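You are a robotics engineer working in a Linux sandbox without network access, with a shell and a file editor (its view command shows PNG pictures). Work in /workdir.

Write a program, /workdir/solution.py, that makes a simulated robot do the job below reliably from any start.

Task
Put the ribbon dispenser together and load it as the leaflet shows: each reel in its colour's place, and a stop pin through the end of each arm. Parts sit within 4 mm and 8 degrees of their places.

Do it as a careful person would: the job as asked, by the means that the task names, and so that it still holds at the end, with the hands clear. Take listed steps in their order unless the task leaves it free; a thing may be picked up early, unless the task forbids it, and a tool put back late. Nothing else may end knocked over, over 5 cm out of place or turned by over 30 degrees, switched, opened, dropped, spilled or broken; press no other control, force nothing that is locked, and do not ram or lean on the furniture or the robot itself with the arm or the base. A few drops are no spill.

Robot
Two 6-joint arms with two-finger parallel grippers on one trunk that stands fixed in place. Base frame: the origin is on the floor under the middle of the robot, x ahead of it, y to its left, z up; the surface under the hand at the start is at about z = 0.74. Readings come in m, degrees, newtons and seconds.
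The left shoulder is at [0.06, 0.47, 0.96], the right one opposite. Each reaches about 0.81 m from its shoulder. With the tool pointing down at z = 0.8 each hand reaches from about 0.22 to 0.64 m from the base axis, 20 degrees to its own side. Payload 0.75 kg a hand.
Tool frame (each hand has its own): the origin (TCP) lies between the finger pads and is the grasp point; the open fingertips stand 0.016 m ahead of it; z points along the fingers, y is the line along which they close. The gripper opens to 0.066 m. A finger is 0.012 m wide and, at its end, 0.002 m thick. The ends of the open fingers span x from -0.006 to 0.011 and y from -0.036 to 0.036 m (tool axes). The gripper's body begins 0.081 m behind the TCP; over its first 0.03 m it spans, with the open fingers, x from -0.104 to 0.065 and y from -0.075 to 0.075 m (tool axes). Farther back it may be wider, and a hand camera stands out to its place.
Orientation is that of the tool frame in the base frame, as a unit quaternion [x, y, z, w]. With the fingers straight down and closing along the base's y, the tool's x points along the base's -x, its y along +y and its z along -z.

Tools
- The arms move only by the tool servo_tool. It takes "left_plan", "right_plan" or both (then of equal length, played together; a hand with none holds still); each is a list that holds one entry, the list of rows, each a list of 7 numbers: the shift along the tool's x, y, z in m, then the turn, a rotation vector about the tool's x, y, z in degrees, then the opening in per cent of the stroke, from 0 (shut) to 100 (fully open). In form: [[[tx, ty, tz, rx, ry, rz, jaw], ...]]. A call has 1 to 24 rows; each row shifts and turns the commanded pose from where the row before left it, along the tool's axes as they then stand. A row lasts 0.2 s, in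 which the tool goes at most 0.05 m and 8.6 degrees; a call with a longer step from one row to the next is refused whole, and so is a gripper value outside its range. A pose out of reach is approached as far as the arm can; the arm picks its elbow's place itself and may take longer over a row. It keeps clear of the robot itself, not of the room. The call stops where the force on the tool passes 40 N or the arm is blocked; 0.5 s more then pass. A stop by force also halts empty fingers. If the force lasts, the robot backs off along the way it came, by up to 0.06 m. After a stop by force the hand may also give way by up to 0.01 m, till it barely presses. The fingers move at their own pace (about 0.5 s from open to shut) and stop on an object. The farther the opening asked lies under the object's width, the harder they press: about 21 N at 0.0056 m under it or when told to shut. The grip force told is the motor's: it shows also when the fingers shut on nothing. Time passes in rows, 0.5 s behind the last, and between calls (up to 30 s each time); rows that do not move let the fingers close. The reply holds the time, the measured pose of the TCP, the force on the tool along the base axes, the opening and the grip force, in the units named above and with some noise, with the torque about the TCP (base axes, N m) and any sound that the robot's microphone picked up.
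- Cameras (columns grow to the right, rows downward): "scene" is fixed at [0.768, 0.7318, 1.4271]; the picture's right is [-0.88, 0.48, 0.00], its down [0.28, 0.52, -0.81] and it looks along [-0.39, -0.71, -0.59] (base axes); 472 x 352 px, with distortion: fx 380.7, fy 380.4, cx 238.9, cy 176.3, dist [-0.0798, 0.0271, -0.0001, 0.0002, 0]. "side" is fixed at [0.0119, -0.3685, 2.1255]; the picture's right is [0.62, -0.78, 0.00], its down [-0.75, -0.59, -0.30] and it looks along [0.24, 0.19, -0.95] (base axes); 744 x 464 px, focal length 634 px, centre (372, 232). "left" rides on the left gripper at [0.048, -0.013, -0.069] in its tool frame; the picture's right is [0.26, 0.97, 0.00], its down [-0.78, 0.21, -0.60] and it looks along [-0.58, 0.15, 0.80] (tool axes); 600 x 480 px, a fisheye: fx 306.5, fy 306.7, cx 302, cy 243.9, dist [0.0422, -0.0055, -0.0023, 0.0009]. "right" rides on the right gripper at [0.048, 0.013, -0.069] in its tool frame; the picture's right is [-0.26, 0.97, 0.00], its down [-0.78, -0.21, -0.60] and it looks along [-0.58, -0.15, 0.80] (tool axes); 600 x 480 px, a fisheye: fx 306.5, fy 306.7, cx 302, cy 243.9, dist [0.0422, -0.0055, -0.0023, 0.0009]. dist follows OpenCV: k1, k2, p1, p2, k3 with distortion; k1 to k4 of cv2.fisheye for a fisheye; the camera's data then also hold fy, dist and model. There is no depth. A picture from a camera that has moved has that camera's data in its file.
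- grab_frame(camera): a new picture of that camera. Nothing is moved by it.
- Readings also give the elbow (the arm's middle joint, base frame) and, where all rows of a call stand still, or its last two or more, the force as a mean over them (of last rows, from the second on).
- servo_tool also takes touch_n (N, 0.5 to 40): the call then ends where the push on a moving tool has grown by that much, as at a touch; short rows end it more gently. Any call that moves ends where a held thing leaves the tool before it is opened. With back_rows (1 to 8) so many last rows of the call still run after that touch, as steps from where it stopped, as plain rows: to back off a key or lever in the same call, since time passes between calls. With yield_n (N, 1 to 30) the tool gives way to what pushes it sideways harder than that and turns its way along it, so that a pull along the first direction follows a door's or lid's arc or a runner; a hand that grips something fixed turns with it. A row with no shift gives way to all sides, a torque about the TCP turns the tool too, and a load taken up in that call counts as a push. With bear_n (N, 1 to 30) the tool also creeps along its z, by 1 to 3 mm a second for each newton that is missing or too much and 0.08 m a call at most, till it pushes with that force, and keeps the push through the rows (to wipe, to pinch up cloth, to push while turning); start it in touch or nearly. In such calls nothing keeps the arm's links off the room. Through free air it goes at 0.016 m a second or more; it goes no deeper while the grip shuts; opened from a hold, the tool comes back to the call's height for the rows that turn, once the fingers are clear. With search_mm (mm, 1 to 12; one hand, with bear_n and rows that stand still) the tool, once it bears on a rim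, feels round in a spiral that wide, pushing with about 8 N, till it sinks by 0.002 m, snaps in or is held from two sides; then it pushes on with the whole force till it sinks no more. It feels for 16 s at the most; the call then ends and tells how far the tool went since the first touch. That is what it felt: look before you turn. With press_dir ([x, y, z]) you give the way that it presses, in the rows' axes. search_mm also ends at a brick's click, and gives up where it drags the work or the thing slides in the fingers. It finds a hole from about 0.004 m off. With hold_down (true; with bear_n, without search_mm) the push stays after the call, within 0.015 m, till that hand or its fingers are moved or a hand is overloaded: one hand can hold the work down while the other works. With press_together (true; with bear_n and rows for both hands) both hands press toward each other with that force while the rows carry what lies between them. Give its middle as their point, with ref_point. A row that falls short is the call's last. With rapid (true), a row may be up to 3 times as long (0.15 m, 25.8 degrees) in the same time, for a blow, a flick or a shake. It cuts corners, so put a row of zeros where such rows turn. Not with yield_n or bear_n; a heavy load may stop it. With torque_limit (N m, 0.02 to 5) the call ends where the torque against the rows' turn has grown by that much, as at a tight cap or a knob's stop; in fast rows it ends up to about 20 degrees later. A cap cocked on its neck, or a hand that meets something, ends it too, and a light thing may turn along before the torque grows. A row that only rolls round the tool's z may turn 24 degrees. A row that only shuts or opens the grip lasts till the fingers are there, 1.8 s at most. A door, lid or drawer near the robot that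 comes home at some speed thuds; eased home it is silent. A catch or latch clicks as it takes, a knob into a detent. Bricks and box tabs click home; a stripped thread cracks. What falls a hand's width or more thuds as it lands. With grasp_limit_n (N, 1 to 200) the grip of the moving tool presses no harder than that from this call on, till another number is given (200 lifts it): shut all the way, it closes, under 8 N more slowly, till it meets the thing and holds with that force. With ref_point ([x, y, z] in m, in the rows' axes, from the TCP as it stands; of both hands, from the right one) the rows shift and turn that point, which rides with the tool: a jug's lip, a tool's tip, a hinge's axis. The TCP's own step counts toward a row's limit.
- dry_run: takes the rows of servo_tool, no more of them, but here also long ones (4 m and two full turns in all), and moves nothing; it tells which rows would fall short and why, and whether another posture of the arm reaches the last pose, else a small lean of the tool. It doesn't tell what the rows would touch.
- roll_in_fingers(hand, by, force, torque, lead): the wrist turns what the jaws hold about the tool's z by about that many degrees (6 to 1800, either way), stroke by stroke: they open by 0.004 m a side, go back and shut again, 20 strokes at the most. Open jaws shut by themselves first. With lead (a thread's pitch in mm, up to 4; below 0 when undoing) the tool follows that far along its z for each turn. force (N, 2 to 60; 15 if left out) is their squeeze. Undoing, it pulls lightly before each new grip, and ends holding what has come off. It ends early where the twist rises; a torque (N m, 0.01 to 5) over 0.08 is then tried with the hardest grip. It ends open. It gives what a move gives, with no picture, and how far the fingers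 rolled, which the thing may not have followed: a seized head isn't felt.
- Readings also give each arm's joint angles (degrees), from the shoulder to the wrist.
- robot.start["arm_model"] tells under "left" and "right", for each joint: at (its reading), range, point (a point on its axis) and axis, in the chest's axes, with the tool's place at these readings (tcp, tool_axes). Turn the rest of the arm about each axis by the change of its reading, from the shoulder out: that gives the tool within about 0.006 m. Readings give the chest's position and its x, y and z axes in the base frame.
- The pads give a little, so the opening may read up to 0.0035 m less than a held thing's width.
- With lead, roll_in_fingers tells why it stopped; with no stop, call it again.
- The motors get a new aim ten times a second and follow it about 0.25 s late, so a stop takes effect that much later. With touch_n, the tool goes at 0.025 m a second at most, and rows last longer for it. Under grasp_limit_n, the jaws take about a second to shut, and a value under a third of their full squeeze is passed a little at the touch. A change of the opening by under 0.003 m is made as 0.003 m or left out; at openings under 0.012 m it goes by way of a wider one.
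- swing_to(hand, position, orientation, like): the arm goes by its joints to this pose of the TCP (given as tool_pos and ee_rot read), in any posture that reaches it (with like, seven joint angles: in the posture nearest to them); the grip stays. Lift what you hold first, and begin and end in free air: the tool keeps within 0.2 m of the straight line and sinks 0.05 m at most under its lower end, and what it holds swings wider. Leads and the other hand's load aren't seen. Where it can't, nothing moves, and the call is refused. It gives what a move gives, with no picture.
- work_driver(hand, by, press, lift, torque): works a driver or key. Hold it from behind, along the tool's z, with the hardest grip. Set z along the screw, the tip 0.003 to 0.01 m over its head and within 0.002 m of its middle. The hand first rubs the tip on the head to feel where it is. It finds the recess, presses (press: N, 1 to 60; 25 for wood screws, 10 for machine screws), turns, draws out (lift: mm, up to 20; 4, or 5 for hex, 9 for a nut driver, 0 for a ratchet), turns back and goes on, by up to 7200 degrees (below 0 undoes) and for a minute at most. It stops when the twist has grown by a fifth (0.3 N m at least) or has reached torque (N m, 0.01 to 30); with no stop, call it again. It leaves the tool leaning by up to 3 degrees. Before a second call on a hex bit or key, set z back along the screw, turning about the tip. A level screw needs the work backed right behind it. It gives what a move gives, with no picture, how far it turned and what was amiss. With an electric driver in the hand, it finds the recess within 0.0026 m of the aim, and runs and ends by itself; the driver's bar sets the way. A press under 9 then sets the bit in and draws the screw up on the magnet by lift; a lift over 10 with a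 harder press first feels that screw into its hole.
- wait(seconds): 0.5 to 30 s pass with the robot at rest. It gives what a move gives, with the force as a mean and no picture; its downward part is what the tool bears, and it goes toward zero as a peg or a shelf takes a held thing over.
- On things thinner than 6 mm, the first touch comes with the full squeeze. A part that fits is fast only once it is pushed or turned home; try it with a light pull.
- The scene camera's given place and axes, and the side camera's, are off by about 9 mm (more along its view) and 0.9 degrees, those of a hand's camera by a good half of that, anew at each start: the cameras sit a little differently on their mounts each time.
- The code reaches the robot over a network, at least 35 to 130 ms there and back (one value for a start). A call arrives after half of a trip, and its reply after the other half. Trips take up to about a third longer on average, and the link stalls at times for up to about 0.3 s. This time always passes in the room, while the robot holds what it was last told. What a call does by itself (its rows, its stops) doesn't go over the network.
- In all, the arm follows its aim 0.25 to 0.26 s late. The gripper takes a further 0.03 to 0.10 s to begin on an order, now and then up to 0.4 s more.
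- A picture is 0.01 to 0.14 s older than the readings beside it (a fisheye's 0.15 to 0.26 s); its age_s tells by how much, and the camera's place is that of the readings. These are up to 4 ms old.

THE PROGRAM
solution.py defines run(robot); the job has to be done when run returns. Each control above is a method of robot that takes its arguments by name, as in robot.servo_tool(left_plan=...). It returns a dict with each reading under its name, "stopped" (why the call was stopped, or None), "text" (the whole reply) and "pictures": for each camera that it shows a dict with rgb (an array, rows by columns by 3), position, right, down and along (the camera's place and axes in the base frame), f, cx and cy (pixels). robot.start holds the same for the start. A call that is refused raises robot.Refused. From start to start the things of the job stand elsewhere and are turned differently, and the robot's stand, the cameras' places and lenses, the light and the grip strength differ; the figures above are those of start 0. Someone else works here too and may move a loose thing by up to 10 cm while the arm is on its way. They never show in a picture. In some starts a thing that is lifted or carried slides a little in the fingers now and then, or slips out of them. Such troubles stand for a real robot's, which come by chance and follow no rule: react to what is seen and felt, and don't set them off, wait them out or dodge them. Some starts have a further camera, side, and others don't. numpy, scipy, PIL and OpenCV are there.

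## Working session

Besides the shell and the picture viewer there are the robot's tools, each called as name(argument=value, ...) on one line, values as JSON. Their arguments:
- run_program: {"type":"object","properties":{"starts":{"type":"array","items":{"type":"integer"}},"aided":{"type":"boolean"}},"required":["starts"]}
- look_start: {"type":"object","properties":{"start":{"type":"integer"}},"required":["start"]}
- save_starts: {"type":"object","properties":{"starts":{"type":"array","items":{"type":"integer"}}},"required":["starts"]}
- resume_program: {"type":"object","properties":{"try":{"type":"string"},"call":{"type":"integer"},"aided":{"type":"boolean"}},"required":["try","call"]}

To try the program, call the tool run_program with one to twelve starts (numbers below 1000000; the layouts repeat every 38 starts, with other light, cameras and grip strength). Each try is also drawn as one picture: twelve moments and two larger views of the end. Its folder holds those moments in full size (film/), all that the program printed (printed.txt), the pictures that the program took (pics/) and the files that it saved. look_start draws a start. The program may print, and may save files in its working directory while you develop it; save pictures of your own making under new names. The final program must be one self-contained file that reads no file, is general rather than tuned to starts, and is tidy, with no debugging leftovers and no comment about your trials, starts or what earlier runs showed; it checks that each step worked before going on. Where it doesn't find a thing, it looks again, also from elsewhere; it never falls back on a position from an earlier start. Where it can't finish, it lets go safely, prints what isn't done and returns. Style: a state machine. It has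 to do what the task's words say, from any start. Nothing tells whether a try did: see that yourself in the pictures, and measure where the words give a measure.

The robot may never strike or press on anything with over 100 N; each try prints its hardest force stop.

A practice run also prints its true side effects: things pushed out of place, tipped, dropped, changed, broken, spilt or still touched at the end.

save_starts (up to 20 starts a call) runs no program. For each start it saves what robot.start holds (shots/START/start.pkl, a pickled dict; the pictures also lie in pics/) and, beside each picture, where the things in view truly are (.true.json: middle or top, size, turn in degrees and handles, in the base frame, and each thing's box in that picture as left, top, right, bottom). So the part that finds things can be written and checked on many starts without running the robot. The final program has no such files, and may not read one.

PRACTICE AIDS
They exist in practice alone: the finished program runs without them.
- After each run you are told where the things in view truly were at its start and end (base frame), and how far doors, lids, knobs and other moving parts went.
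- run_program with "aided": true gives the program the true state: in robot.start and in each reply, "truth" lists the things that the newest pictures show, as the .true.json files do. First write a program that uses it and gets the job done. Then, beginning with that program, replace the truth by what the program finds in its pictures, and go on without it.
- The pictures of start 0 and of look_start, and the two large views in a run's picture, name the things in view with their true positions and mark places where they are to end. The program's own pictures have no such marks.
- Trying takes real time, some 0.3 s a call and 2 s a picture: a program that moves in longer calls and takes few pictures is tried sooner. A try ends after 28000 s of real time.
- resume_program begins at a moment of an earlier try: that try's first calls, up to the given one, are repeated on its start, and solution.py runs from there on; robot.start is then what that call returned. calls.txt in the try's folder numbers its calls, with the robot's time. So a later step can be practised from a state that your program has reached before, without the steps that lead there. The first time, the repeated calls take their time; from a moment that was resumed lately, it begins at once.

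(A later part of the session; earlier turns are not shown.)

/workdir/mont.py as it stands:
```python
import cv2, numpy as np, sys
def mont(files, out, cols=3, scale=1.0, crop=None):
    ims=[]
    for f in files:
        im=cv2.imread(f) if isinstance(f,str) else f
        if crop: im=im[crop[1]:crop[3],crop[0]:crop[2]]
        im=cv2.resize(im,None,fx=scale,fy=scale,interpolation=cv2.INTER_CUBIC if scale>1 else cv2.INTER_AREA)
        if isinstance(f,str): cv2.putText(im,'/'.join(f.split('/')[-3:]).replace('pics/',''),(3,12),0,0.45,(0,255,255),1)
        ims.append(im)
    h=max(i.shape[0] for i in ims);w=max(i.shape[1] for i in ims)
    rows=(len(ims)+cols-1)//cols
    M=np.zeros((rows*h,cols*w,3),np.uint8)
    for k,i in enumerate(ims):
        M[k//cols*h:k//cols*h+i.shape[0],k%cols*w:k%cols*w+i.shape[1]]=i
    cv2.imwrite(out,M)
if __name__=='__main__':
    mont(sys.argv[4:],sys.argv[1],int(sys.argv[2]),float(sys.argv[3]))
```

```bash
cd /workdir; ls -R runs/004_start0 | head -60; cut -c1-200 runs/004_start0/printed.txt | head -75; head -5 runs/004_start0/calls.txt | cut -c1-300
```

```text
runs/004_start0:
calls.txt
film
film.png
log.pkl
pics
printed.txt
solution.py

runs/004_start0/film:
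00_0s.png
01_5s.png
02_11s.png
03_16s.png
04_22s.png
05_27s.png
06_27s.png
07_32s.png
08_38s.png
09_44s.png
10_50s.png
11_52s.png

runs/004_start0/pics:
000_left.json
000_left.png
000_right.json
000_right.png
000_scene.json
000_scene.png
000_side.json
000_side.png
002_left.json
002_left.png
044_left.json
044_left.png
047_left.json
047_left.png
049_left.json
049_left.png
051_left.json
051_left.png
054_left.json
054_left.png
056_left.json
056_left.png
059_left.json
059_left.png
062_left.json
062_left.png
065_right.json
065_right.png
067_right.json
067_right.png
069_right.json
069_right.png
/workdir/runs/004_start0 ['.link', 'solution.py', 'printed.txt', 'pics'] True 2
[{'name': 'dispenser foot', 'centre': [0.445, 0.018, 0.754], 'size': [0.21, 0.18, 0.028], 'yaw': 83.0, 'tilt': 0, 'foot_top_z': [0.74, 0.768]}, {'name': 'dispenser upright', 'centre': [0.49, 0.341, 0.
left 7 t 2.0 real 0.52 err [-2.8 -2.3 -2. ] [-0.2  0.7  0.1] None [-4.5, 1.3, -1.5] [] [18.6, 10.8, 0.0, 87.9, 0.5, 81.9, 18.6]
time: 2.0
left_tool_pos: [0.4472, 0.3377, 0.998]
left_ee_rot: [-0.001, 1.0, -0.002, -0.006]
left_contact_force: [-4.5, 1.3, -1.5]
left_ft_torque: [-0.02, -0.07, 0.06]
left_gripper_width: 0.0659
left_gripper_force: 0.0
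left_joint angles: [18.6, 10.8, 0.0, 87.9, 0.5, 81.9, 18.6]
left_elbow: [0.1689, 0.433, 1.2432]
right_tool_pos: [0.3198, -0.1498, 1.0618]
right_ee_rot: [-0.003, 1.0, -0.007, -0.007]
right_contact_force: [0.7, 1.0, 0.0]
right_ft_torque: [0.05, -0.07, -0.05]
right_gripper_width: 0.0659
right_gripper_force: 0.1
right_joint angles: [50.9, 11.2, 0.0, 75.2, 0.1, 94.7, 50.6]
right_elbow: [0.1341, -0.3792, 1.243]
left joints allow a turn about the tool's z of: [190.0, -150.0]
chest position: [0.0001, -0.0001, 0.9599]
chest axes: [[1.0, 0.0, 0.0], [0.0, 1.0, 0.0], [0.0, 0.0, 1.0]]
pic real 0.65 ['stopped', 'text', 'taken', 'truth', 'pictures']
taken
still 2.9 [-2.5 -2.4 -1.5] [-0.3  0.7  0. ]
still 3.6 [-2.4 -2.4 -1.5] [-0.3  0.7  0. ]
still 4.4 [-2.3 -2.4 -1.4] [-0.3  0.6  0. ]
still 5.2 [-2.4 -2.9 -1.3] [-0.5  0.7 -0.1]
left 1 t 6.1 real 0.33 err [-3.  -2.9 -1. ] [-0.5  0.6 -0.1] None [-4.8, 0.6, -2.2] [] [18.6, 10.9, 0.0, 87.7, 0.6, 81.9, 18.3]
left 1 t 6.9 real 0.22 err [-3.1 -2.2 -0.9] [-0.5  0.5 -0.1] None [-5.1, 1.0, -1.5] [] [18.5, 10.9, 0.0, 87.6, 0.6, 81.9, 18.2]
left 1 t 7.7 real 0.22 err [-3.7 -1.3 -1.2] [-0.5  0.6 -0.1] None [-5.6, 2.5, -1.3] [] [18.3, 11.0, 0.0, 87.5, 0.7, 81.9, 18.1]
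left 1 t 8.4 real 0.22 err [-3.3 -1.7 -1.3] [-0.5  0.5 -0.1] None [-5.3, 1.1, -2.0] [] [18.3, 11.2, 0.0, 87.2, 0.7, 81.9, 18.1]
left 1 t 9.2 real 0.19 err [-2.9 -2.1 -0.7] [-0.5  0.5 -0.1] None [-6.4, 1.3, -0.9] [] [18.3, 11.5, 0.0, 86.8, 0.7, 82.1, 18.1]
left 1 t 10.0 real 0.19 err [-1.8 -2.1 -0.5] [-0.5  0.5 -0.1] None [-1.0, -0.3, -0.5] [] [18.3, 11.5, 0.0, 86.7, 0.7, 82.2, 18.0]
left 1 t 10.8 real 0.19 err [-0.5 -2.1 -0.5] [-0.5  0.3 -0.1] None [3.4, -1.0, 1.1] [] [18.3, 11.5, 0.0, 86.7, 0.7, 82.0, 18.0]
left 1 t 11.5 real 0.27 err [ 0.3 -2.  -1.2] [-0.5  0.3 -0.1] None [4.0, -1.0, 0.6] [] [18.3, 11.5, 0.0, 86.8, 0.7, 82.0, 18.0]
left 1 t 12.3 real 0.18 err [ 1.4 -2.1 -1.4] [-0.5  0.5 -0.1] None [3.5, -1.7, 1.3] [] [18.3, 11.5, 0.0, 86.9, 0.7, 82.0, 18.0]
left 1 t 13.1 real 0.18 err [ 1.1 -1.5 -3.3] [-0.3  0.8 -0.1] None [5.4, -0.7, 1.0] [] [18.3, 11.5, 0.0, 87.3, 0.7, 81.9, 18.0]
left 1 t 13.9 real 0.17 err [ 1.4 -1.3 -4.3] [-0.3  0.9 -0.1] None [5.5, -1.9, 0.5] [] [18.3, 11.5, 0.0, 87.5, 0.7, 81.8, 18.0]
left 1 t 14.6 real 0.18 err [ 1.3 -1.2 -5.4] [-0.3  0.9 -0.1] None [5.3, -2.4, 1.5] [] [18.3, 11.5, 0.0, 87.5, 0.7, 81.8, 18.0]
left 1 t 15.4 real 0.18 err [ 0.7 -1.  -6.2] [-0.2  1.  -0.1] None [4.2, -1.2, -0.4] [] [18.3, 11.5, 0.0, 87.5, 0.7, 81.9, 18.0]
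left 1 t 16.2 real 0.19 err [-0.1 -0.8 -7.1] [-0.3  1.1 -0.1] None [1.6, -0.6, -1.2] [] [18.3, 11.4, 0.0, 87.5, 0.7, 82.2, 18.0]
left 1 t 16.9 real 0.26 err [-0.7 -0.4 -8.2] [-0.2  1.4 -0.1] None [0.3, -0.9, -1.3] [] [18.3, 11.4, 0.0, 87.5, 0.7, 82.4, 18.0]
left 1 t 17.7 real 0.19 err [-1.2 -0.3 -8.7] [-0.2  1.5 -0.1] None [2.3, -0.2, -1.8] [] [18.3, 11.4, 0.0, 87.5, 0.7, 82.5, 18.0]
left 1 t 18.5 real 0.17 err [-1.2 -0.3 -7.4] [-0.2  1.4 -0.1] None [2.9, -1.0, -1.0] [] [18.3, 11.4, 0.0, 87.5, 0.7, 82.5, 18.0]
left 1 t 19.3 real 0.23 err [-0.7 -0.5 -6.3] [-0.3  1.3 -0.1] None [1.4, -0.7, -1.1] [] [18.3, 11.4, 0.0, 87.5, 0.7, 82.4, 18.0]
left 1 t 20.0 real 0.18 err [-0.1 -0.9 -5.2] [-0.3  1.1 -0.1] None [4.2, -1.7, 1.1] [] [18.3, 11.3, 0.0, 87.5, 0.7, 82.2, 18.0]
left 1 t 20.8 real 0.18 err [ 0.6 -1.1 -4.4] [-0.5  0.9 -0.1] None [5.8, -2.4, 1.4] [] [18.3, 11.3, 0.0, 87.5, 0.7, 82.0, 18.0]
left 1 t 21.6 real 0.19 err [ 1.  -1.2 -3.4] [-0.5  0.8 -0.1] None [4.7, -2.8, 0.9] [] [18.3, 11.3, 0.0, 87.5, 0.7, 81.8, 18.0]
left 1 t 22.4 real 0.27 err [ 0.6 -1.2 -3.6] [-0.5  0.8 -0.1] None [5.2, -1.9, 0.0] [] [18.2, 11.3, 0.0, 87.8, 0.7, 81.6, 18.0]
left 1 t 23.1 real 0.18 err [ 0.4 -2.1 -4.1] [-0.5  0.8 -0.1] None [5.1, -2.0, 1.4] [] [18.2, 11.3, 0.0, 87.9, 0.7, 81.5, 18.0]
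left 1 t 23.9 real 0.18 err [ 0.3 -3.  -4.1] [-0.5  0.8 -0.1] None [5.2, -2.3, 0.6] [] [18.2, 11.3, 0.0, 87.9, 0.7, 81.5, 18.0]
left 1 t 24.7 real 0.18 err [ 0.6 -3.5 -4.2] [-0.5  0.8 -0.1] None [3.5, -1.6, 0.9] [] [18.2, 11.3, 0.0, 87.9, 0.7, 81.5, 17.9]
left 1 t 25.4 real 0.19 err [ 0.4 -3.5 -4.6] [-0.5  0.9 -0.1] None [5.6, -3.6, 1.3] [] [18.0, 11.3, 0.0, 88.0, 0.7, 81.5, 17.8]
left 1 t 26.2 real 0.19 err [ 0.3 -2.4 -4.6] [-0.5  0.9 -0.1] None [4.6, -2.0, -0.3] [] [18.0, 11.2, 0.0, 88.1, 0.7, 81.5, 17.7]
left 1 t 27.0 real 0.19 err [ 0.2 -1.3 -4.6] [-0.5  0.9 -0.1] None [4.5, -2.2, 0.0] [] [18.0, 11.2, 0.0, 88.1, 0.7, 81.5, 17.7]
left 1 t 27.8 real 0.26 err [ 0.2 -0.3 -4.6] [-0.5  0.9 -0.1] None [3.2, -1.2, -1.5] [] [18.0, 11.2, 0.0, 88.1, 0.7, 81.5, 17.7]
left 1 t 28.6 real 0.19 err [ 0.1  0.7 -4.5] [-0.5  0.9 -0.1] None [2.6, -0.4, -0.2] [] [18.0, 11.2, 0.0, 88.1, 0.7, 81.5, 17.8]
left 1 t 29.4 real 0.17 err [ 0.1  1.6 -4.5] [-0.5  0.9  0. ] None [2.7, -0.3, -0.2] [] [18.0, 11.2, 0.0, 88.1, 0.7, 81.5, 17.9]
left 5 t 31.0 real 0.36 err [ 0.6  1.  -2.6] [-0.4  0.8  0.5] None [4.3, -0.9, -0.8] [] [24.2, 0.4, 0.0, 122.1, -24.2, 30.9, 42.7]
pic real 0.68 ['stopped', 'text', 'taken', 'truth', 'pictures']
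left 3 t 32.2 real 0.34 err [-4.8 -2.7 -0.5] [-0.8  0.6 -0. ] None [-3.9, 1.3, 0.6] [] [20.4, 11.8, 0.0, 110.0, -24.4, 27.0, 39.4]
pic real 0.60 ['stopped', 'text', 'taken', 'truth', 'pictures']
left 5 t 33.9 real 0.42 err [-1.   2.4 -1. ] [-0.3  0.2 -0.5] None [-6.1, 3.9, -0.5] [] [31.8, 31.6, 0.0, 65.3, 0.4, 83.2, 31.3]
pic real 0.56 ['stopped', 'text', 'taken', 'truth', 'pictures']
left 12 t 37.0 real 0.65 err [0.4 1.5 1.2] [-0.5  0.3 -0.2] None [-4.5, 4.7, -0.1] [] [34.5, 39.9, 0.0, 67.8, -4.2, 75.5, 125.3]
pic real 0.60 ['stopped', 'text', 'taken', 'truth', 'pictures']
left 4 t 38.4 real 0.33 err [-0.5 -0.2  0.1] [-1.   0.5  0.1] None [-6.8, 5.4, 0.4] [] [41.2, 48.5, 0.0, 61.1, -21.7, 91.4, 134.8]
pic real 0.72 ['stopped', 'text', 'taken', 'truth', 'pictures']
left 12 t 41.5 real 0.65 err [-4.1 -0.8 -9.9] [0.7 0.7 0.2] None [0.8, -1.6, -2.9] [] [43.7, 24.0, 0.0, 79.5, 0.0, 77.5, 43.9]
pic real 0.59 ['stopped', 'text', 'taken', 'truth', 'pictures']
left 8 t 43.8 real 0.53 err [0.2 3.9 2.5] [0.2 0.4 0.9] None [-3.0, 4.4, 1.2] [] [50.4, 39.0, 0.0, 87.5, -10.5, 19.1, 15.2]
pic real 0.62 ['stopped', 'text', 'taken', 'truth', 'pictures']
left 8 t 46.0 real 0.53 err [ 0.1 -3.4 -5.3] [ 0.1  0.2 -0.6] None [2.7, -2.5, -0.2] [] [43.3, 11.1, 0.0, 98.1, 0.1, 71.1, 42.6]
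1 2.0 s servo_tool
2 2.1 s grab_frame
3 2.9 s servo_tool
4 3.6 s servo_tool
5 4.4 s servo_tool
```

```bash
cd /workdir; python3 mont.py v/a.png 3 1.1 runs/004_start0/pics/0{02,44,47,49,51,54}_left.png;  python3 mont.py v/b.png 3 1.1 runs/004_start0/pics/0{56,59,62}_left.png runs/004_start0/pics/0{65,67,69}_right.png
```

```text
(no output)
```

View /workdir/v/a.png

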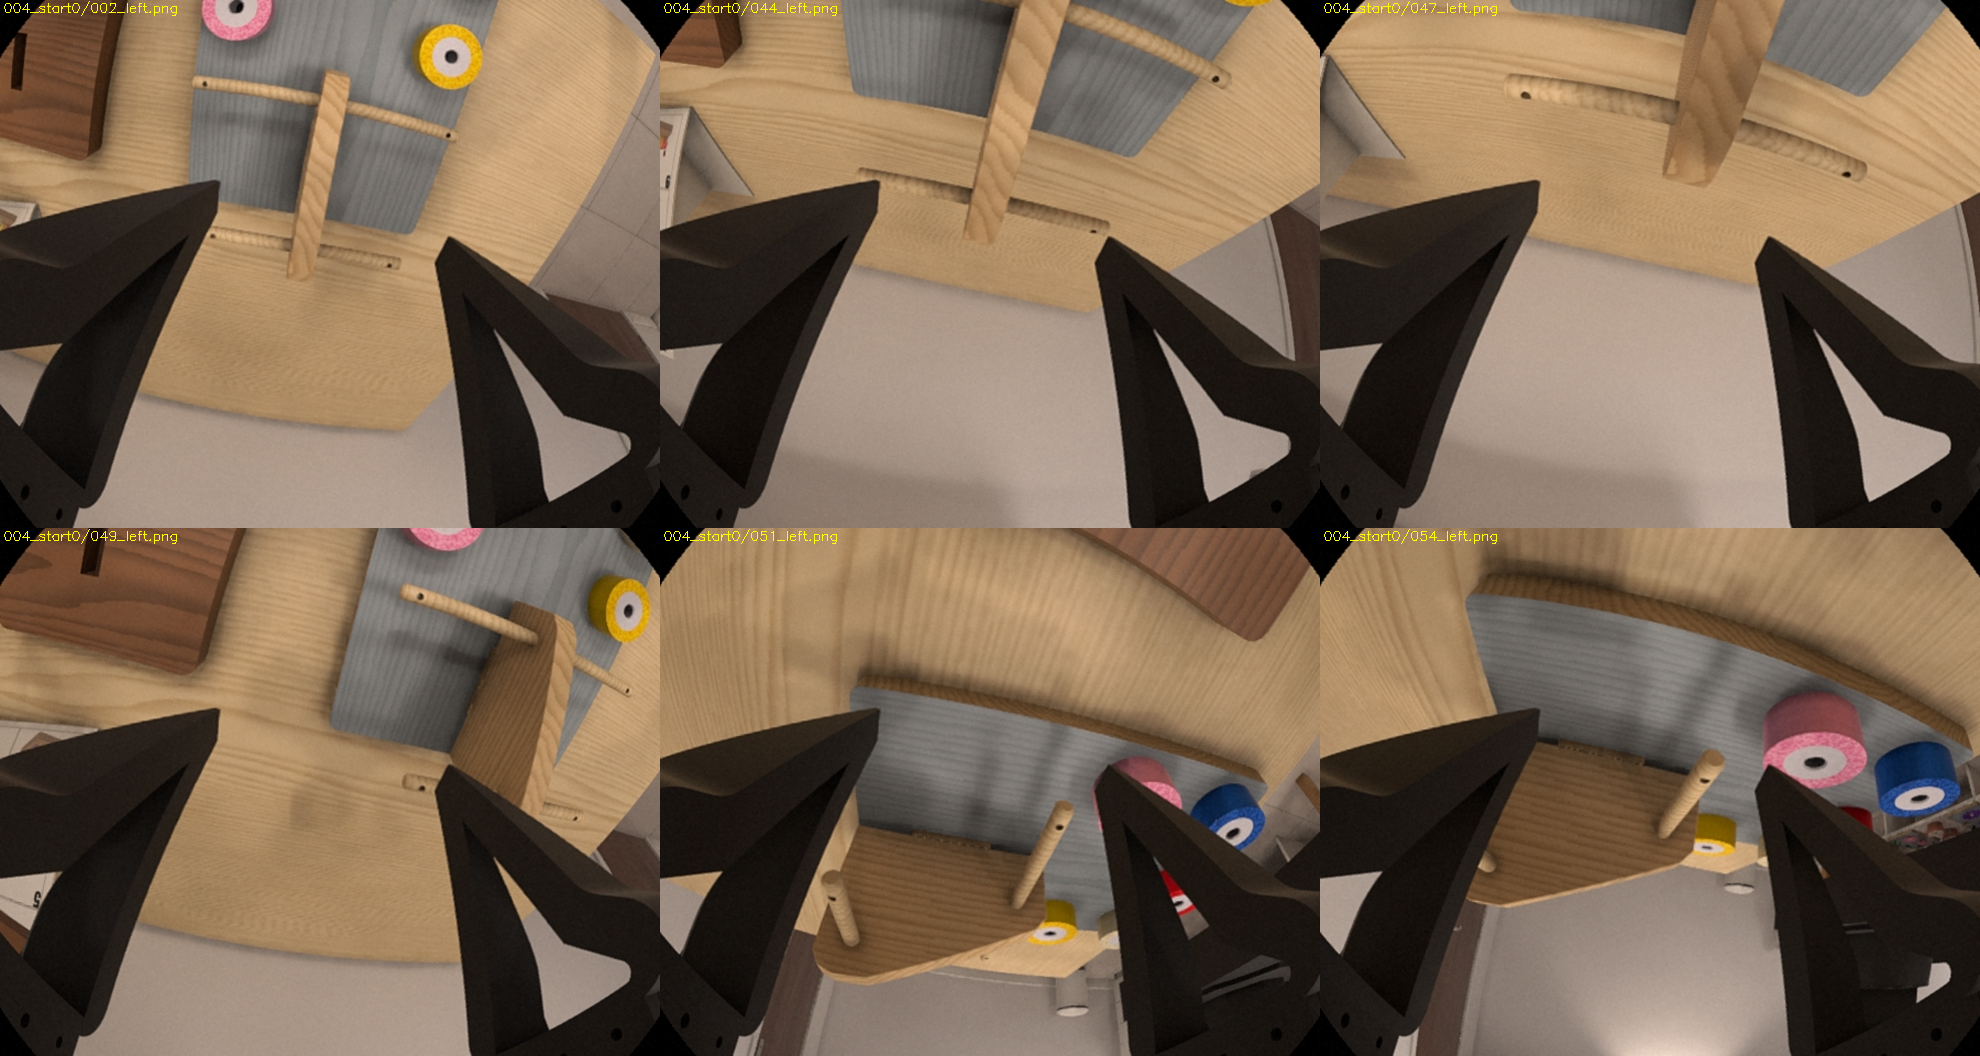

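View /workdir/v/b.png

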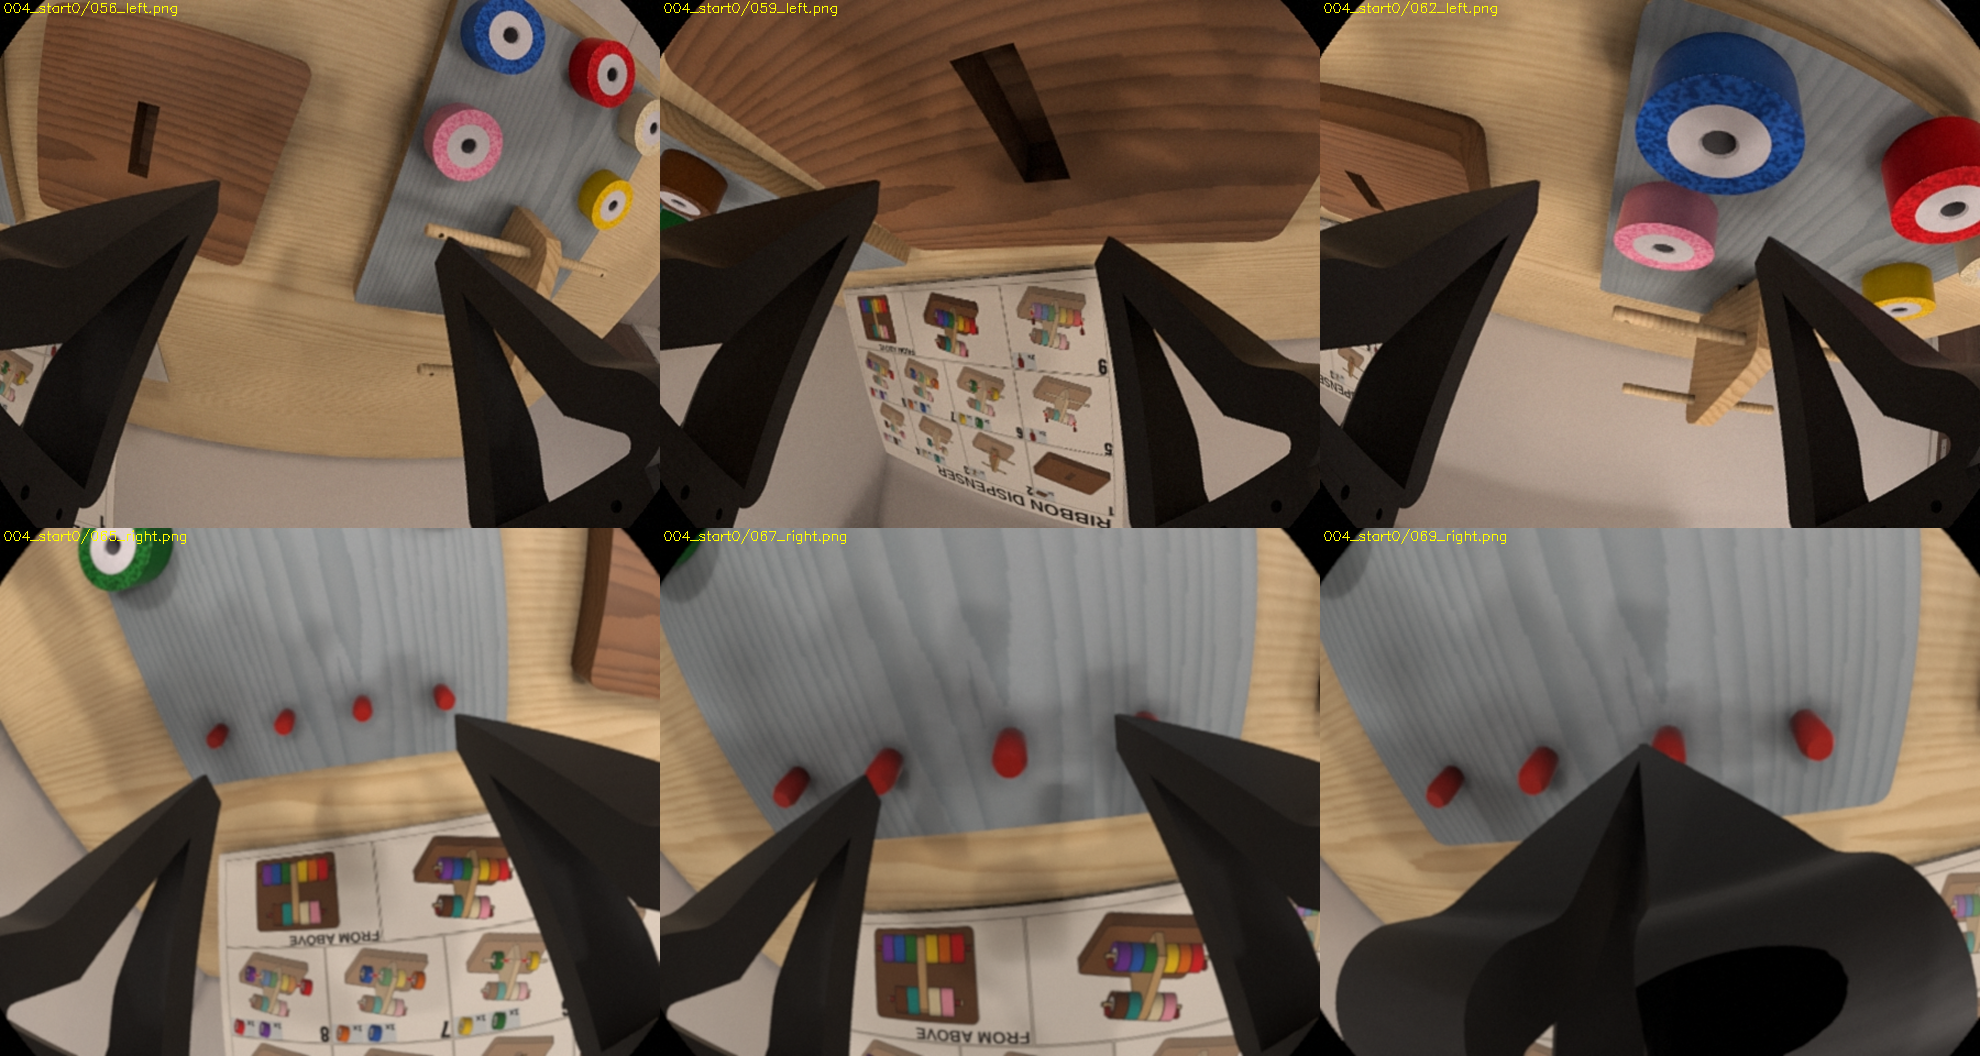

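```bash
cd /workdir; cat > base.py <<'E'
import numpy as np, cv2, time, os, pickle
from scipy.spatial.transform import Rotation as Rot
rad=np.radians; deg=np.degrees
SIDE={'left':1,'right':-1}
def Rx(a): c,s=np.cos(a),np.sin(a); return np.array([[1,0,0],[0,c,-s],[0,s,c]])
def Ry(a): c,s=np.cos(a),np.sin(a); return np.array([[c,0,s],[0,1,0],[-s,0,c]])
def Rz(a): c,s=np.cos(a),np.sin(a); return np.array([[c,-s,0],[s,c,0],[0,0,1]])
def TT(R=np.eye(3),p=(0,0,0)):
    T=np.eye(4);T[:3,:3]=R;T[:3,3]=p;return T
def inv(T): return TT(T[:3,:3].T,-T[:3,:3].T@T[:3,3])
def app(T,P): return np.asarray(P)@T[:3,:3].T+T[:3,3]
def rv2R(v): return cv2.Rodrigues(np.asarray(v,float))[0]
def R2rv(R): return Rot.from_matrix(R).as_rotvec()
def unit(v): v=np.asarray(v,float); return v/np.linalg.norm(v,axis=-1,keepdims=True)
def pose(r,h): return TT(Rot.from_quat(r[h+'_ee_rot']).as_matrix(),r[h+'_tool_pos'])
def mk(p,z,y):
    z=unit(z); y=np.array(y,float); y=unit(y-z*(y@z))
    return TT(np.c_[np.cross(y,z),y,z],p)
LO=rad([-175,-104,2,-175,-105,-175]);HI=rad([175,70,178,175,126,175])
def joints(r,h):
    q=rad(r[h+'_joint angles']);s=SIDE[h]
    return np.array([-s*q[0],q[1],q[3],-s*q[4],q[5],-s*q[6]])
def fk(h,a):
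    R=Rz(a[0])@Ry(a[1]); p=np.array([0.06,0.47*SIDE[h],0.96])+R@[0.06,0,0.3]
    R=R@Ry(a[2]); p=p+R[:,2]*0.3
    R=R@Rz(a[3])@Ry(a[4])@Rz(a[5])
    return TT(R,p+R[:,2]*0.1997)
def ik(h,T,like):
    w=T[:3,3]-T[:3,2]*0.1997-[0.06,0.47*SIDE[h],0.96]
    a0=np.arctan2(w[1],w[0]); r=np.hypot(w[0],w[1]); d=np.hypot(r,w[2]); L=np.hypot(0.06,0.3); off=np.arctan2(0.06,0.3)
    c=(d*d-L*L-0.09)/(2*L*0.3)
    if abs(c)>1: return None
    e=np.arccos(c); a1=np.arctan2(r,w[2])-np.arctan2(0.3*np.sin(e),L+0.3*np.cos(e))-off; a2=e+off
    M=(Rz(a0)@Ry(a1+a2)).T@T[:3,:3]
    best=None
    for s in (1,-1):
        a=np.array([a0,a1,a2,np.arctan2(s*M[1,2],s*M[0,2]),s*np.arccos(np.clip(M[2,2],-1,1)),np.arctan2(s*M[2,1],-s*M[2,0])])
        if (a>LO).all() and (a<HI).all() and (best is None or np.abs(a-like).sum()<np.abs(best-like).sum()): best=a
    return best
def row(A,B,jaw):
    D=inv(A)@B
    return [*map(float,D[:3,3]),*map(float,deg(R2rv(D[:3,:3]))),float(jaw)]
def line(A,B,step=0.04,rs=8.0):
    d=B[:3,3]-A[:3,3]; rv=R2rv(A[:3,:3].T@B[:3,:3])
    n=int(max(1,np.ceil(np.linalg.norm(d)/step),np.ceil(deg(np.linalg.norm(rv))/rs)))
    return [TT(A[:3,:3]@rv2R(rv*i/n),A[:3,3]+d*i/n) for i in range(1,n+1)]
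def err(A,B):
    return np.round((B[:3,3]-A[:3,3])*1000,1), np.round(deg(R2rv(B[:3,:3]@A[:3,:3].T)),1)
def campose(p):
    U,_,V=np.linalg.svd(np.c_[p['right'],p['down'],p['along']]); return TT(U@V,p['position'])
def proj(p,X):
    X=np.asarray(X,float); r=np.hypot(X[...,0],X[...,1])+1e-12; th=np.arctan2(r,X[...,2]); k=p['dist']; t2=th*th
    d=th*(1+t2*(k[0]+t2*(k[1]+t2*(k[2]+t2*k[3]))))/r
    return np.stack([p['cx']+p['f']*d*X[...,0],p['cy']+p['fy']*d*X[...,1]],-1)
def rays(p,uv):
    uv=np.asarray(uv,float); x=(uv[...,0]-p['cx'])/p['f']; y=(uv[...,1]-p['cy'])/p['fy']; d=np.hypot(x,y)+1e-12; k=p['dist']; th=d.copy()
    for _ in range(8):
        t2=th*th; th=d/(1+t2*(k[0]+t2*(k[1]+t2*(k[2]+t2*k[3]))))
    return np.stack([np.sin(th)*x/d,np.sin(th)*y/d,np.cos(th)],-1)
class Dev:
    def __init__(s,robot):
        s.robot=robot; s.r=robot.start; s.cmd={h:pose(s.r,h) for h in SIDE}; s.jaw={h:100 for h in SIDE}; s.log=[]; s.quiet=False
        s.cam={h:inv(s.cmd[h])@campose(s.r['pictures'][h]) for h in SIDE}
    def play(s,h,Ts,**k):
        rs=[row(a,b,s.jaw[h]) for a,b in zip([s.cmd[h]]+Ts[:-1],Ts)]
        for i in range(0,len(rs),24):
            s.r=s.robot.servo_tool(**{h+'_plan':[rs[i:i+24]]},**k)
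            if s.r['stopped']: print('STOP',s.r['text'])
        s.cmd[h]=Ts[-1]
        if not s.quiet: print(h,len(rs),'t',s.r['time'],'err',*err(Ts[-1],pose(s.r,h)),s.r[h+'_contact_force'],np.round(deg(joints(s.r,h)),1))
        return s.r
    def go(s,h,T,**k): return s.play(h,line(s.cmd[h],T),**k)
    def jgo(s,h,T):
        a=ik(h,s.cmd[h],joints(s.r,h)); b=ik(h,T,a)
        if b is None: print('no ik',T[:3,3]); return None
        n=1
        while True:
            Ts=[fk(h,a+(b-a)*i/n) for i in range(1,n+1)]
            rs=np.array([row(x,y,0) for x,y in zip([s.cmd[h]]+Ts[:-1],Ts)])
            if np.linalg.norm(rs[:,:3],axis=1).max()<0.04 and np.linalg.norm(rs[:,3:6],axis=1).max()<8 and deg(np.abs(b-a).max())/n<12: break
            n+=1
        return s.play(h,Ts)
    def grip(s,h,j,**k):
        s.jaw[h]=j; return s.play(h,[s.cmd[h]],**k)
    def pic(s,c,tag='',wait=True):
        if wait: s.r=s.robot.wait(seconds=0.5)
        g=s.robot.grab_frame(camera=c); p=g['pictures'][c]
        s.log.append(dict(cam=c,tag=tag,pic=p,r={k:v for k,v in s.r.items() if k!='pictures'},cmd=dict(s.cmd),truth=g.get('truth'))); return p
    def lookpose(s,h,target,dist,az,el,roll=0):
        """camera at azimuth az / elevation el (deg) from the target, aimed a bit above picture centre"""
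        d=-np.array([np.cos(rad(el))*np.cos(rad(az)),np.cos(rad(el))*np.sin(rad(az)),np.sin(rad(el))])
        y=np.array([np.sin(rad(az)),-np.cos(rad(az)),0])
        Tc=mk(np.array(target)-d*dist,d,y)
        Tt=mk(Tc[:3,3],Tc[:3,:3]@Rz(rad(roll))@Ry(rad(25))@[0,0,1],Tc[:3,:3]@Rz(rad(roll))@[0,1,0])
        Tt[:3,3]-=Tt[:3,:3]@s.cam[h][:3,3]
        return Tt
    def save(s): pickle.dump(s.log,open('log.pkl','wb'))
E
cat > solution.py <<'E'
import sys; sys.path.insert(0,'/workdir')
from base import *
def run(robot):
    d=Dev(robot)
    for h in SIDE: print(err(fk(h,joints(d.r,h)),pose(d.r,h)), d.cam[h].round(4))
    th={t['name']:t for t in d.r['truth']}
    up=np.array(th['dispenser upright']['centre']); ft=np.array(th['dispenser foot']['centre'])
    d.jgo('right',mk([0.25,-0.35,1.05],[0,0,-1],[0,1,0]))
    for dist,az,el,roll in [(0.3,180,80,0),(0.25,180,60,0),(0.22,150,50,0),(0.2,170,35,0),(0.2,200,40,0),(0.2,230,45,0),(0.2,260,50,0),(0.2,240,70,0),(0.2,180,88,0),(0.2,120,70,0),(0.2,90,55,0),(0.2,120,40,0),(0.17,150,25,0),(0.17,169,15,0),(0.2,169,30,0),(0.19,169,70,0),(0.18,79,80,0),(0.25,169,60,0)]:
        if d.jgo('left',d.lookpose('left',up,dist,az,el,roll)): d.pic('left','up')
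    d.jgo('left',mk([0.4,0.2,1.0],[0,0,-1],[0,1,0])); d.pic('left')
    for dist,az,el,roll in [(0.3,135,75,0),(0.25,135,60,0),(0.2,170,55,0),(0.2,100,55,0),(0.16,135,60,0),(0.13,90,70,0),(0.13,180,60,0),(0.13,135,50,0),(0.25,135,60,0)]:
        if d.jgo('left',d.lookpose('left',ft+[0,0,0.014],dist,az,el,roll)): d.pic('left','foot')
    # hysteresis: the same pose reached from several sides, joint by joint
    T=d.lookpose('left',ft+[0,0,0.014],0.2,135,55); d.jgo('left',T); a=ik('left',T,joints(d.r,'left'))
    for j in range(6):
        for sg in (1,-1):
            b=a.copy(); b[j]+=rad(6)*sg; d.jgo('left',fk('left',b)); d.jgo('left',T); d.pic('left','hyst%d%+d'%(j,sg))
    for x,y in [(0.35,0.15),(0.3,0.3),(0.4,0.35)]:
        d.jgo('left',mk([x,y,0.92],[0,0,-1],[0,1,0])); d.pic('left')
    d.save()
E
```

```text
(no output)
```

run_program(starts=[16], aided=true)

```text
start 16: the program ran to its end; ended at 126 s after 134 calls; force stops 0; side effects: none; picture: runs/005_start16/film.png
truly, at the start (base frame, m): dispenser foot middle [0.484, 0.075, 0.754], turned -180.0 degrees; dispenser upright middle [0.589, 0.272, 0.806], turned -11.0 degrees; ribbon reel middle [0.404, 0.432, 0.77], turned -97.0 degrees; ribbon reel middle [0.312, -0.358, 0.77], turned -92.0 degrees; ribbon reel middle [0.31, 0.358, 0.77], turned -97.0 degrees; ribbon reel middle [0.396, -0.361, 0.771], turned -92.0 degrees; ribbon reel middle [0.299, 0.272, 0.77], turned -97.0 degrees; ribbon reel middle [0.317, -0.186, 0.77], turned -92.0 degrees; ribbon reel middle [0.321, 0.443, 0.77], turned -97.0 degrees; ribbon reel middle [0.383, 0.262, 0.77], turned -97.0 degrees; ribbon reel middle [0.362, -0.276, 0.77], turned 0.0 degrees; ribbon reel middle [0.401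, -0.189, 0.77], turned -92.0 degrees; stop pin middle [0.54, -0.205, 0.761], turned -92.0 degrees; stop pin middle [0.538, -0.255, 0.761], turned -92.0 degrees; stop pin middle [0.537, -0.305, 0.761], turned -92.0 degrees; stop pin middle [0.535, -0.355, 0.761], turned -92.0 degrees
truly, at the end (base frame, m): dispenser foot middle [0.484, 0.075, 0.754], turned -180.0 degrees; dispenser upright middle [0.588, 0.262, 0.806], turned 14.0 degrees; ribbon reel middle [0.404, 0.432, 0.77], turned -97.0 degrees; ribbon reel middle [0.312, -0.358, 0.77], turned -92.0 degrees; ribbon reel middle [0.31, 0.358, 0.77], turned -97.0 degrees; ribbon reel middle [0.396, -0.361, 0.771], turned -92.0 degrees; ribbon reel middle [0.299, 0.272, 0.77], turned -97.0 degrees; ribbon reel middle [0.317, -0.186, 0.77], turned -92.0 degrees; ribbon reel middle [0.321, 0.443, 0.77], turned -97.0 degrees; ribbon reel middle [0.383, 0.262, 0.771], turned -97.0 degrees; ribbon reel middle [0.362, -0.276, 0.77], turned 0.0 degrees; ribbon reel middle [0.401, -0.189, 0.77], turned -92.0 degrees; stop pin middle [0.54, -0.205, 0.761], turned -92.0 degrees; stop pin middle [0.538, -0.255, 0.761], turned -92.0 degrees; stop pin middle [0.537, -0.305, 0.761], turned -92.0 degrees; stop pin middle [0.535, -0.355, 0.761], turned -92.0 degrees
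 58.1   4.6]
left 2 t 88.8 err [-0.3  1.2  2.6] [ 0.  -0.1 -0.1] [-3.7, 5.1, 0.4] [-41.1  38.2  79.7  -0.7  58.1   4.4]
left 2 t 89.8 err [ -2.4   2.6 -10.6] [ 1.   1.  -0.2] [2.5, -1.7, -2.6] [-41.1  33.7  79.7  -0.7  58.1   4.4]
left 2 t 92.0 err [ -1.5   2.  -10.7] [ 1.   0.9 -0.1] [4.0, -3.6, -1.0] [-41.1  27.7  79.6  -0.6  58.1   4.3]
left 2 t 93.1 err [-0.2  0.1  2.9] [-0.3 -0.2 -0.1] [-3.5, 2.8, 0.2] [-41.1  32.2  79.6  -0.8  57.9   4.3]
left 2 t 95.3 err [ 0.7 -0.3  1.7] [-0.3 -0.4 -0.1] [2.1, -2.3, 0.0] [-41.1  32.4  85.6  -0.8  57.6   4.4]
left 2 t 96.3 err [-1.7  1.4  0.9] [ 0.2  0.2 -0.1] [-5.0, 4.9, 0.6] [-41.1  32.4  79.6  -0.8  58.3   4.4]
left 2 t 98.5 err [-0.9  1.  -0.3] [ 0.2  0.3 -0.1] [-5.4, 4.9, -0.2] [-41.1  32.7  73.3  -0.8  58.5   4.4]
left 2 t 99.5 err [ 4.1 -3.3  4.3] [-0.4 -0.6 -0.2] [0.8, -0.1, 1.9] [-41.1  32.9  78.3  -0.7  58.1   4.4]
left 1 t 101.5 err [ 0.4 -2.8  1.7] [-0.5  0.4  0.1] [-1.5, 1.6, 0.5] [-41.1  33.   78.5   4.5  58.6   4.4]
left 1 t 102.3 err [ 2.5 -0.9  2.2] [ 0.2 -0.3 -0.2] [-1.6, 0.8, 1.1] [-41.1  33.   78.5  -0.5  58.5   4.4]
left 1 t 104.3 err [ 2.5 -0.4  1.7] [ 0.3 -0.2 -0.3] [0.5, 0.3, 0.5] [-41.1  33.   78.5  -6.4  58.6   4.4]
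left 1 t 105.1 err [ 0.6 -2.   1.7] [-0.2  0.4 -0. ] [-1.1, 0.4, 0.3] [-41.1  33.   78.5  -1.2  58.6   4.5]
left 1 t 107.1 err [ 2.1 -1.5  1.6] [-0.1  0.  -0.1] [0.0, -1.2, -0.3] [-41.1  33.   78.6  -0.9  64.4   4.6]
left 1 t 107.9 err [ 1.2 -0.1 -0.1] [ 0.1  0.  -0.4] [3.0, -2.7, -0.1] [-41.   33.   78.9  -0.9  58.4   4.6]
left 1 t 109.9 err [ 0.7  0.4 -0.8] [ 0.2  0.2 -0.3] [2.9, -3.9, -0.3] [-41.   33.   79.   -0.9  52.4   4.7]
left 1 t 110.7 err [ 2.4 -1.2 -0.4] [-0.4 -0.2 -0.3] [3.1, -2.5, -0.1] [-41.   33.   79.   -1.   57.6   4.7]
left 1 t 112.6 err [ 0.8  0.7 -1. ] [0.1 0.2 0.4] [-1.4, 0.7, -0.2] [-41.   33.   79.1  -0.8  58.3  10. ]
left 1 t 113.5 err [ 0.8  1.1 -1. ] [ 0.4  0.3 -0.2] [-1.8, 1.3, -1.4] [-41.   33.   79.1  -0.7  58.4   4.6]
left 1 t 115.4 err [ 0.6  1.2 -0.9] [ 0.5  0.3 -0.8] [-2.3, 2.0, 0.3] [-41.   33.   79.   -0.7  58.6  -0.9]
left 1 t 116.2 err [ 0.8  0.5 -0.7] [0.1 0.3 0.5] [-2.0, 0.7, 0.0] [-41.   33.   79.   -0.8  58.4   3.9]
left 6 t 119.2 err [ 4.8  0.5 -4.2] [ 0.3  0.1 -0.6] [5.2, -5.1, -0.4] [-47.3  19.4  91.7   0.1  69.3 -46.9]
left 5 t 122.0 err [ 2.3 -4.3 -0.6] [-0.1  0.  -0. ] [3.9, -2.1, -0.1] [-35.6  -4.6 123.4  -0.2  61.1 -35.5]
left 3 t 124.5 err [-3.6 -0.4  1.8] [-0.3  0.2  0.1] [-3.8, 1.3, -0.7] [-19.4   5.5 110.5  -0.5  64.1 -19.3]
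```

```bash
cd /workdir; head -14 runs/005_start16/printed.txt; python3 - <<'E'
import pickle,cv2
from mont import mont
L=pickle.load(open('runs/005_start16/log.pkl','rb'))
ims=[]
for i,l in enumerate(L[:24]):
    im=l['pic']['rgb'][::-1,::-1,::-1].copy(); 
    u=[t for t in l['truth'] if 'upright' in t['name']]
    cv2.putText(im,str(i)+' '+(str(u[0]['yaw']) if u else ''),(3,32),0,1,(0,255,255),2); ims.append(im)
mont(ims,'v/a.png',6,0.55)
print(len(L))
E
```

```text
(array([-0.4,  0.2,  0.2]), array([-0. , -0.1,  0.1])) [[ 0.2546 -0.7761 -0.577   0.0478]
 [ 0.9671  0.2029  0.1538 -0.0125]
 [-0.0023 -0.5971  0.8021 -0.0704]
 [ 0.      0.      0.      1.    ]]
(array([-0.3,  0.3, -0.2]), array([-0., -0.,  0.])) [[-0.2577 -0.775  -0.577   0.0477]
 [ 0.9662 -0.2083 -0.1517  0.0132]
 [-0.0026 -0.5966  0.8025 -0.069 ]
 [ 0.      0.      0.      1.    ]]
right 5 t 1.6 err [ 4.1 -0.8  0.5] [ 0.3 -0.2  0.1] [2.4, 1.5, 2.2] [ 31.4 -25.1 116.3   0.2  88.5  31.3]
no ik [0.56487236 0.28446449 1.02111522]
left 5 t 3.2 err [-3.8  5.4 -0.4] [-0.5  0.5  0.2] [-7.0, 2.1, -2.5] [-22.2  24.4  75.8   1.3  75.5 -22.5]
left 5 t 6.0 err [-0.9 -2.  -6.2] [-0.2  0.9 -0.1] [6.8, -1.5, -0.5] [-16.2  21.5  90.3  -5.   54.7  16.3]
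left 4 t 8.6 err [ 1.1 -0.4 -5.6] [-0.   1.2  0.2] [6.1, -2.0, -1.3] [-23.6  16.4 109.9  14.5  26.2 -25.4]
left 5 t 11.5 err [-3.   2.   0.6] [-0.5  0.4 -0.1] [-4.9, 2.9, 0.0] [-33.   23.2  94.4  25.4  49.7 -67.3]
40
```

View /workdir/v/a.png

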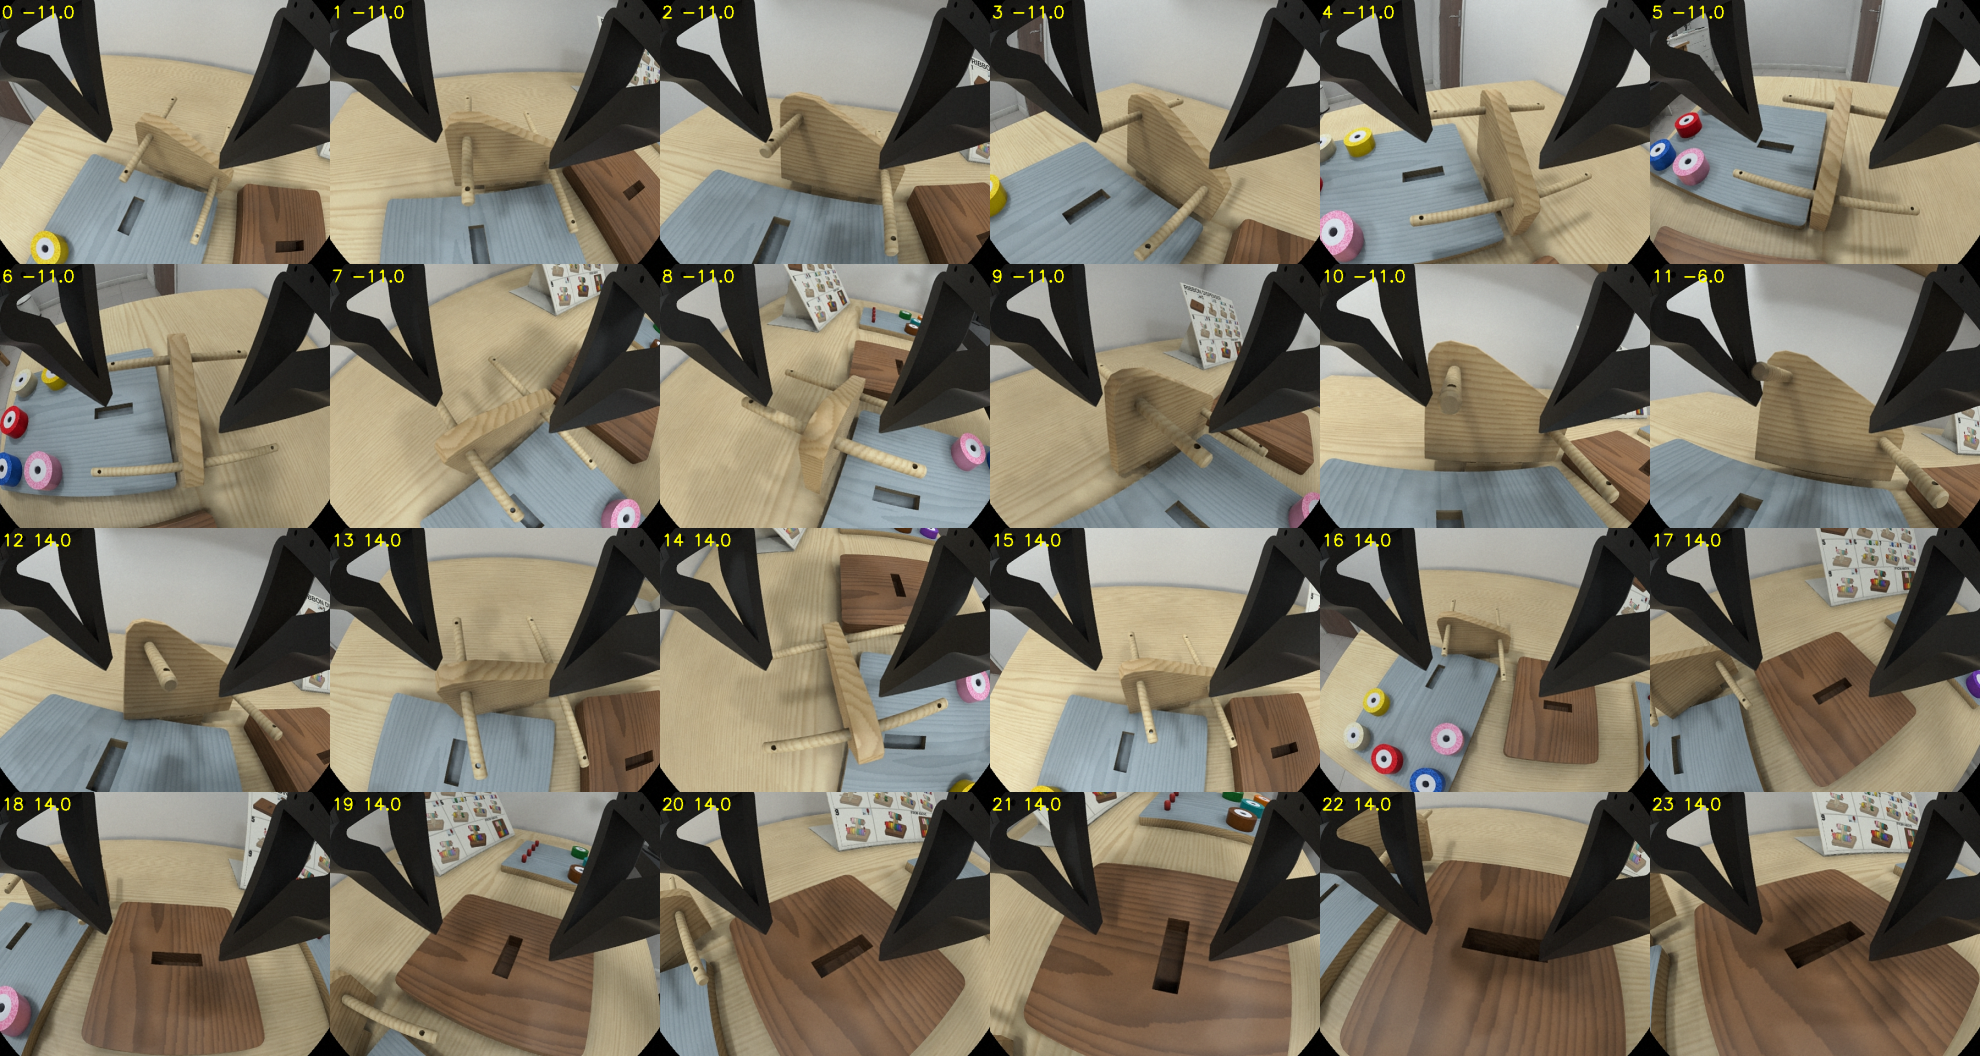

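```bash
cd /workdir; cat > t1.py <<'E'
import pickle,cv2
from base import *
from mont import mont
L=pickle.load(open('runs/005_start16/log.pkl','rb'))
def ortho(p,Tc,To,x0,x1,y0,y1,res):
    X,Y=np.meshgrid(np.arange(x0,x1,res),np.arange(y1,y0,-res))
    P=app(inv(Tc)@To,np.stack([X,Y,0*X],-1)); uv=proj(p,P).astype(np.float32)
    return cv2.remap(p['rgb'][...,::-1],uv[...,0],uv[...,1],cv2.INTER_CUBIC)
U=TT(Rz(rad(-11)),[0.589,0.272,0.754])
ims=[]
for i in (10,2,3,1):
    p=L[i]['pic']
    To=U@TT(np.array([[0,0,-1],[-1,0,0],[0,1,0]]),[-0.007,0,0])
    im=ortho(p,campose(p),To,-0.1,0.1,-0.03,0.14,0.00025)
    for k in range(0,21,2): cv2.line(im,(k*40,0),(k*40,680),(255,0,0),1)
    for k in range(0,18,2): cv2.line(im,(0,k*40),(800,k*40),(255,0,0),1)
    ims.append(im)
mont(ims,'v/a.png',2,1)
E
python3 t1.py
```

```text
(no output)
```

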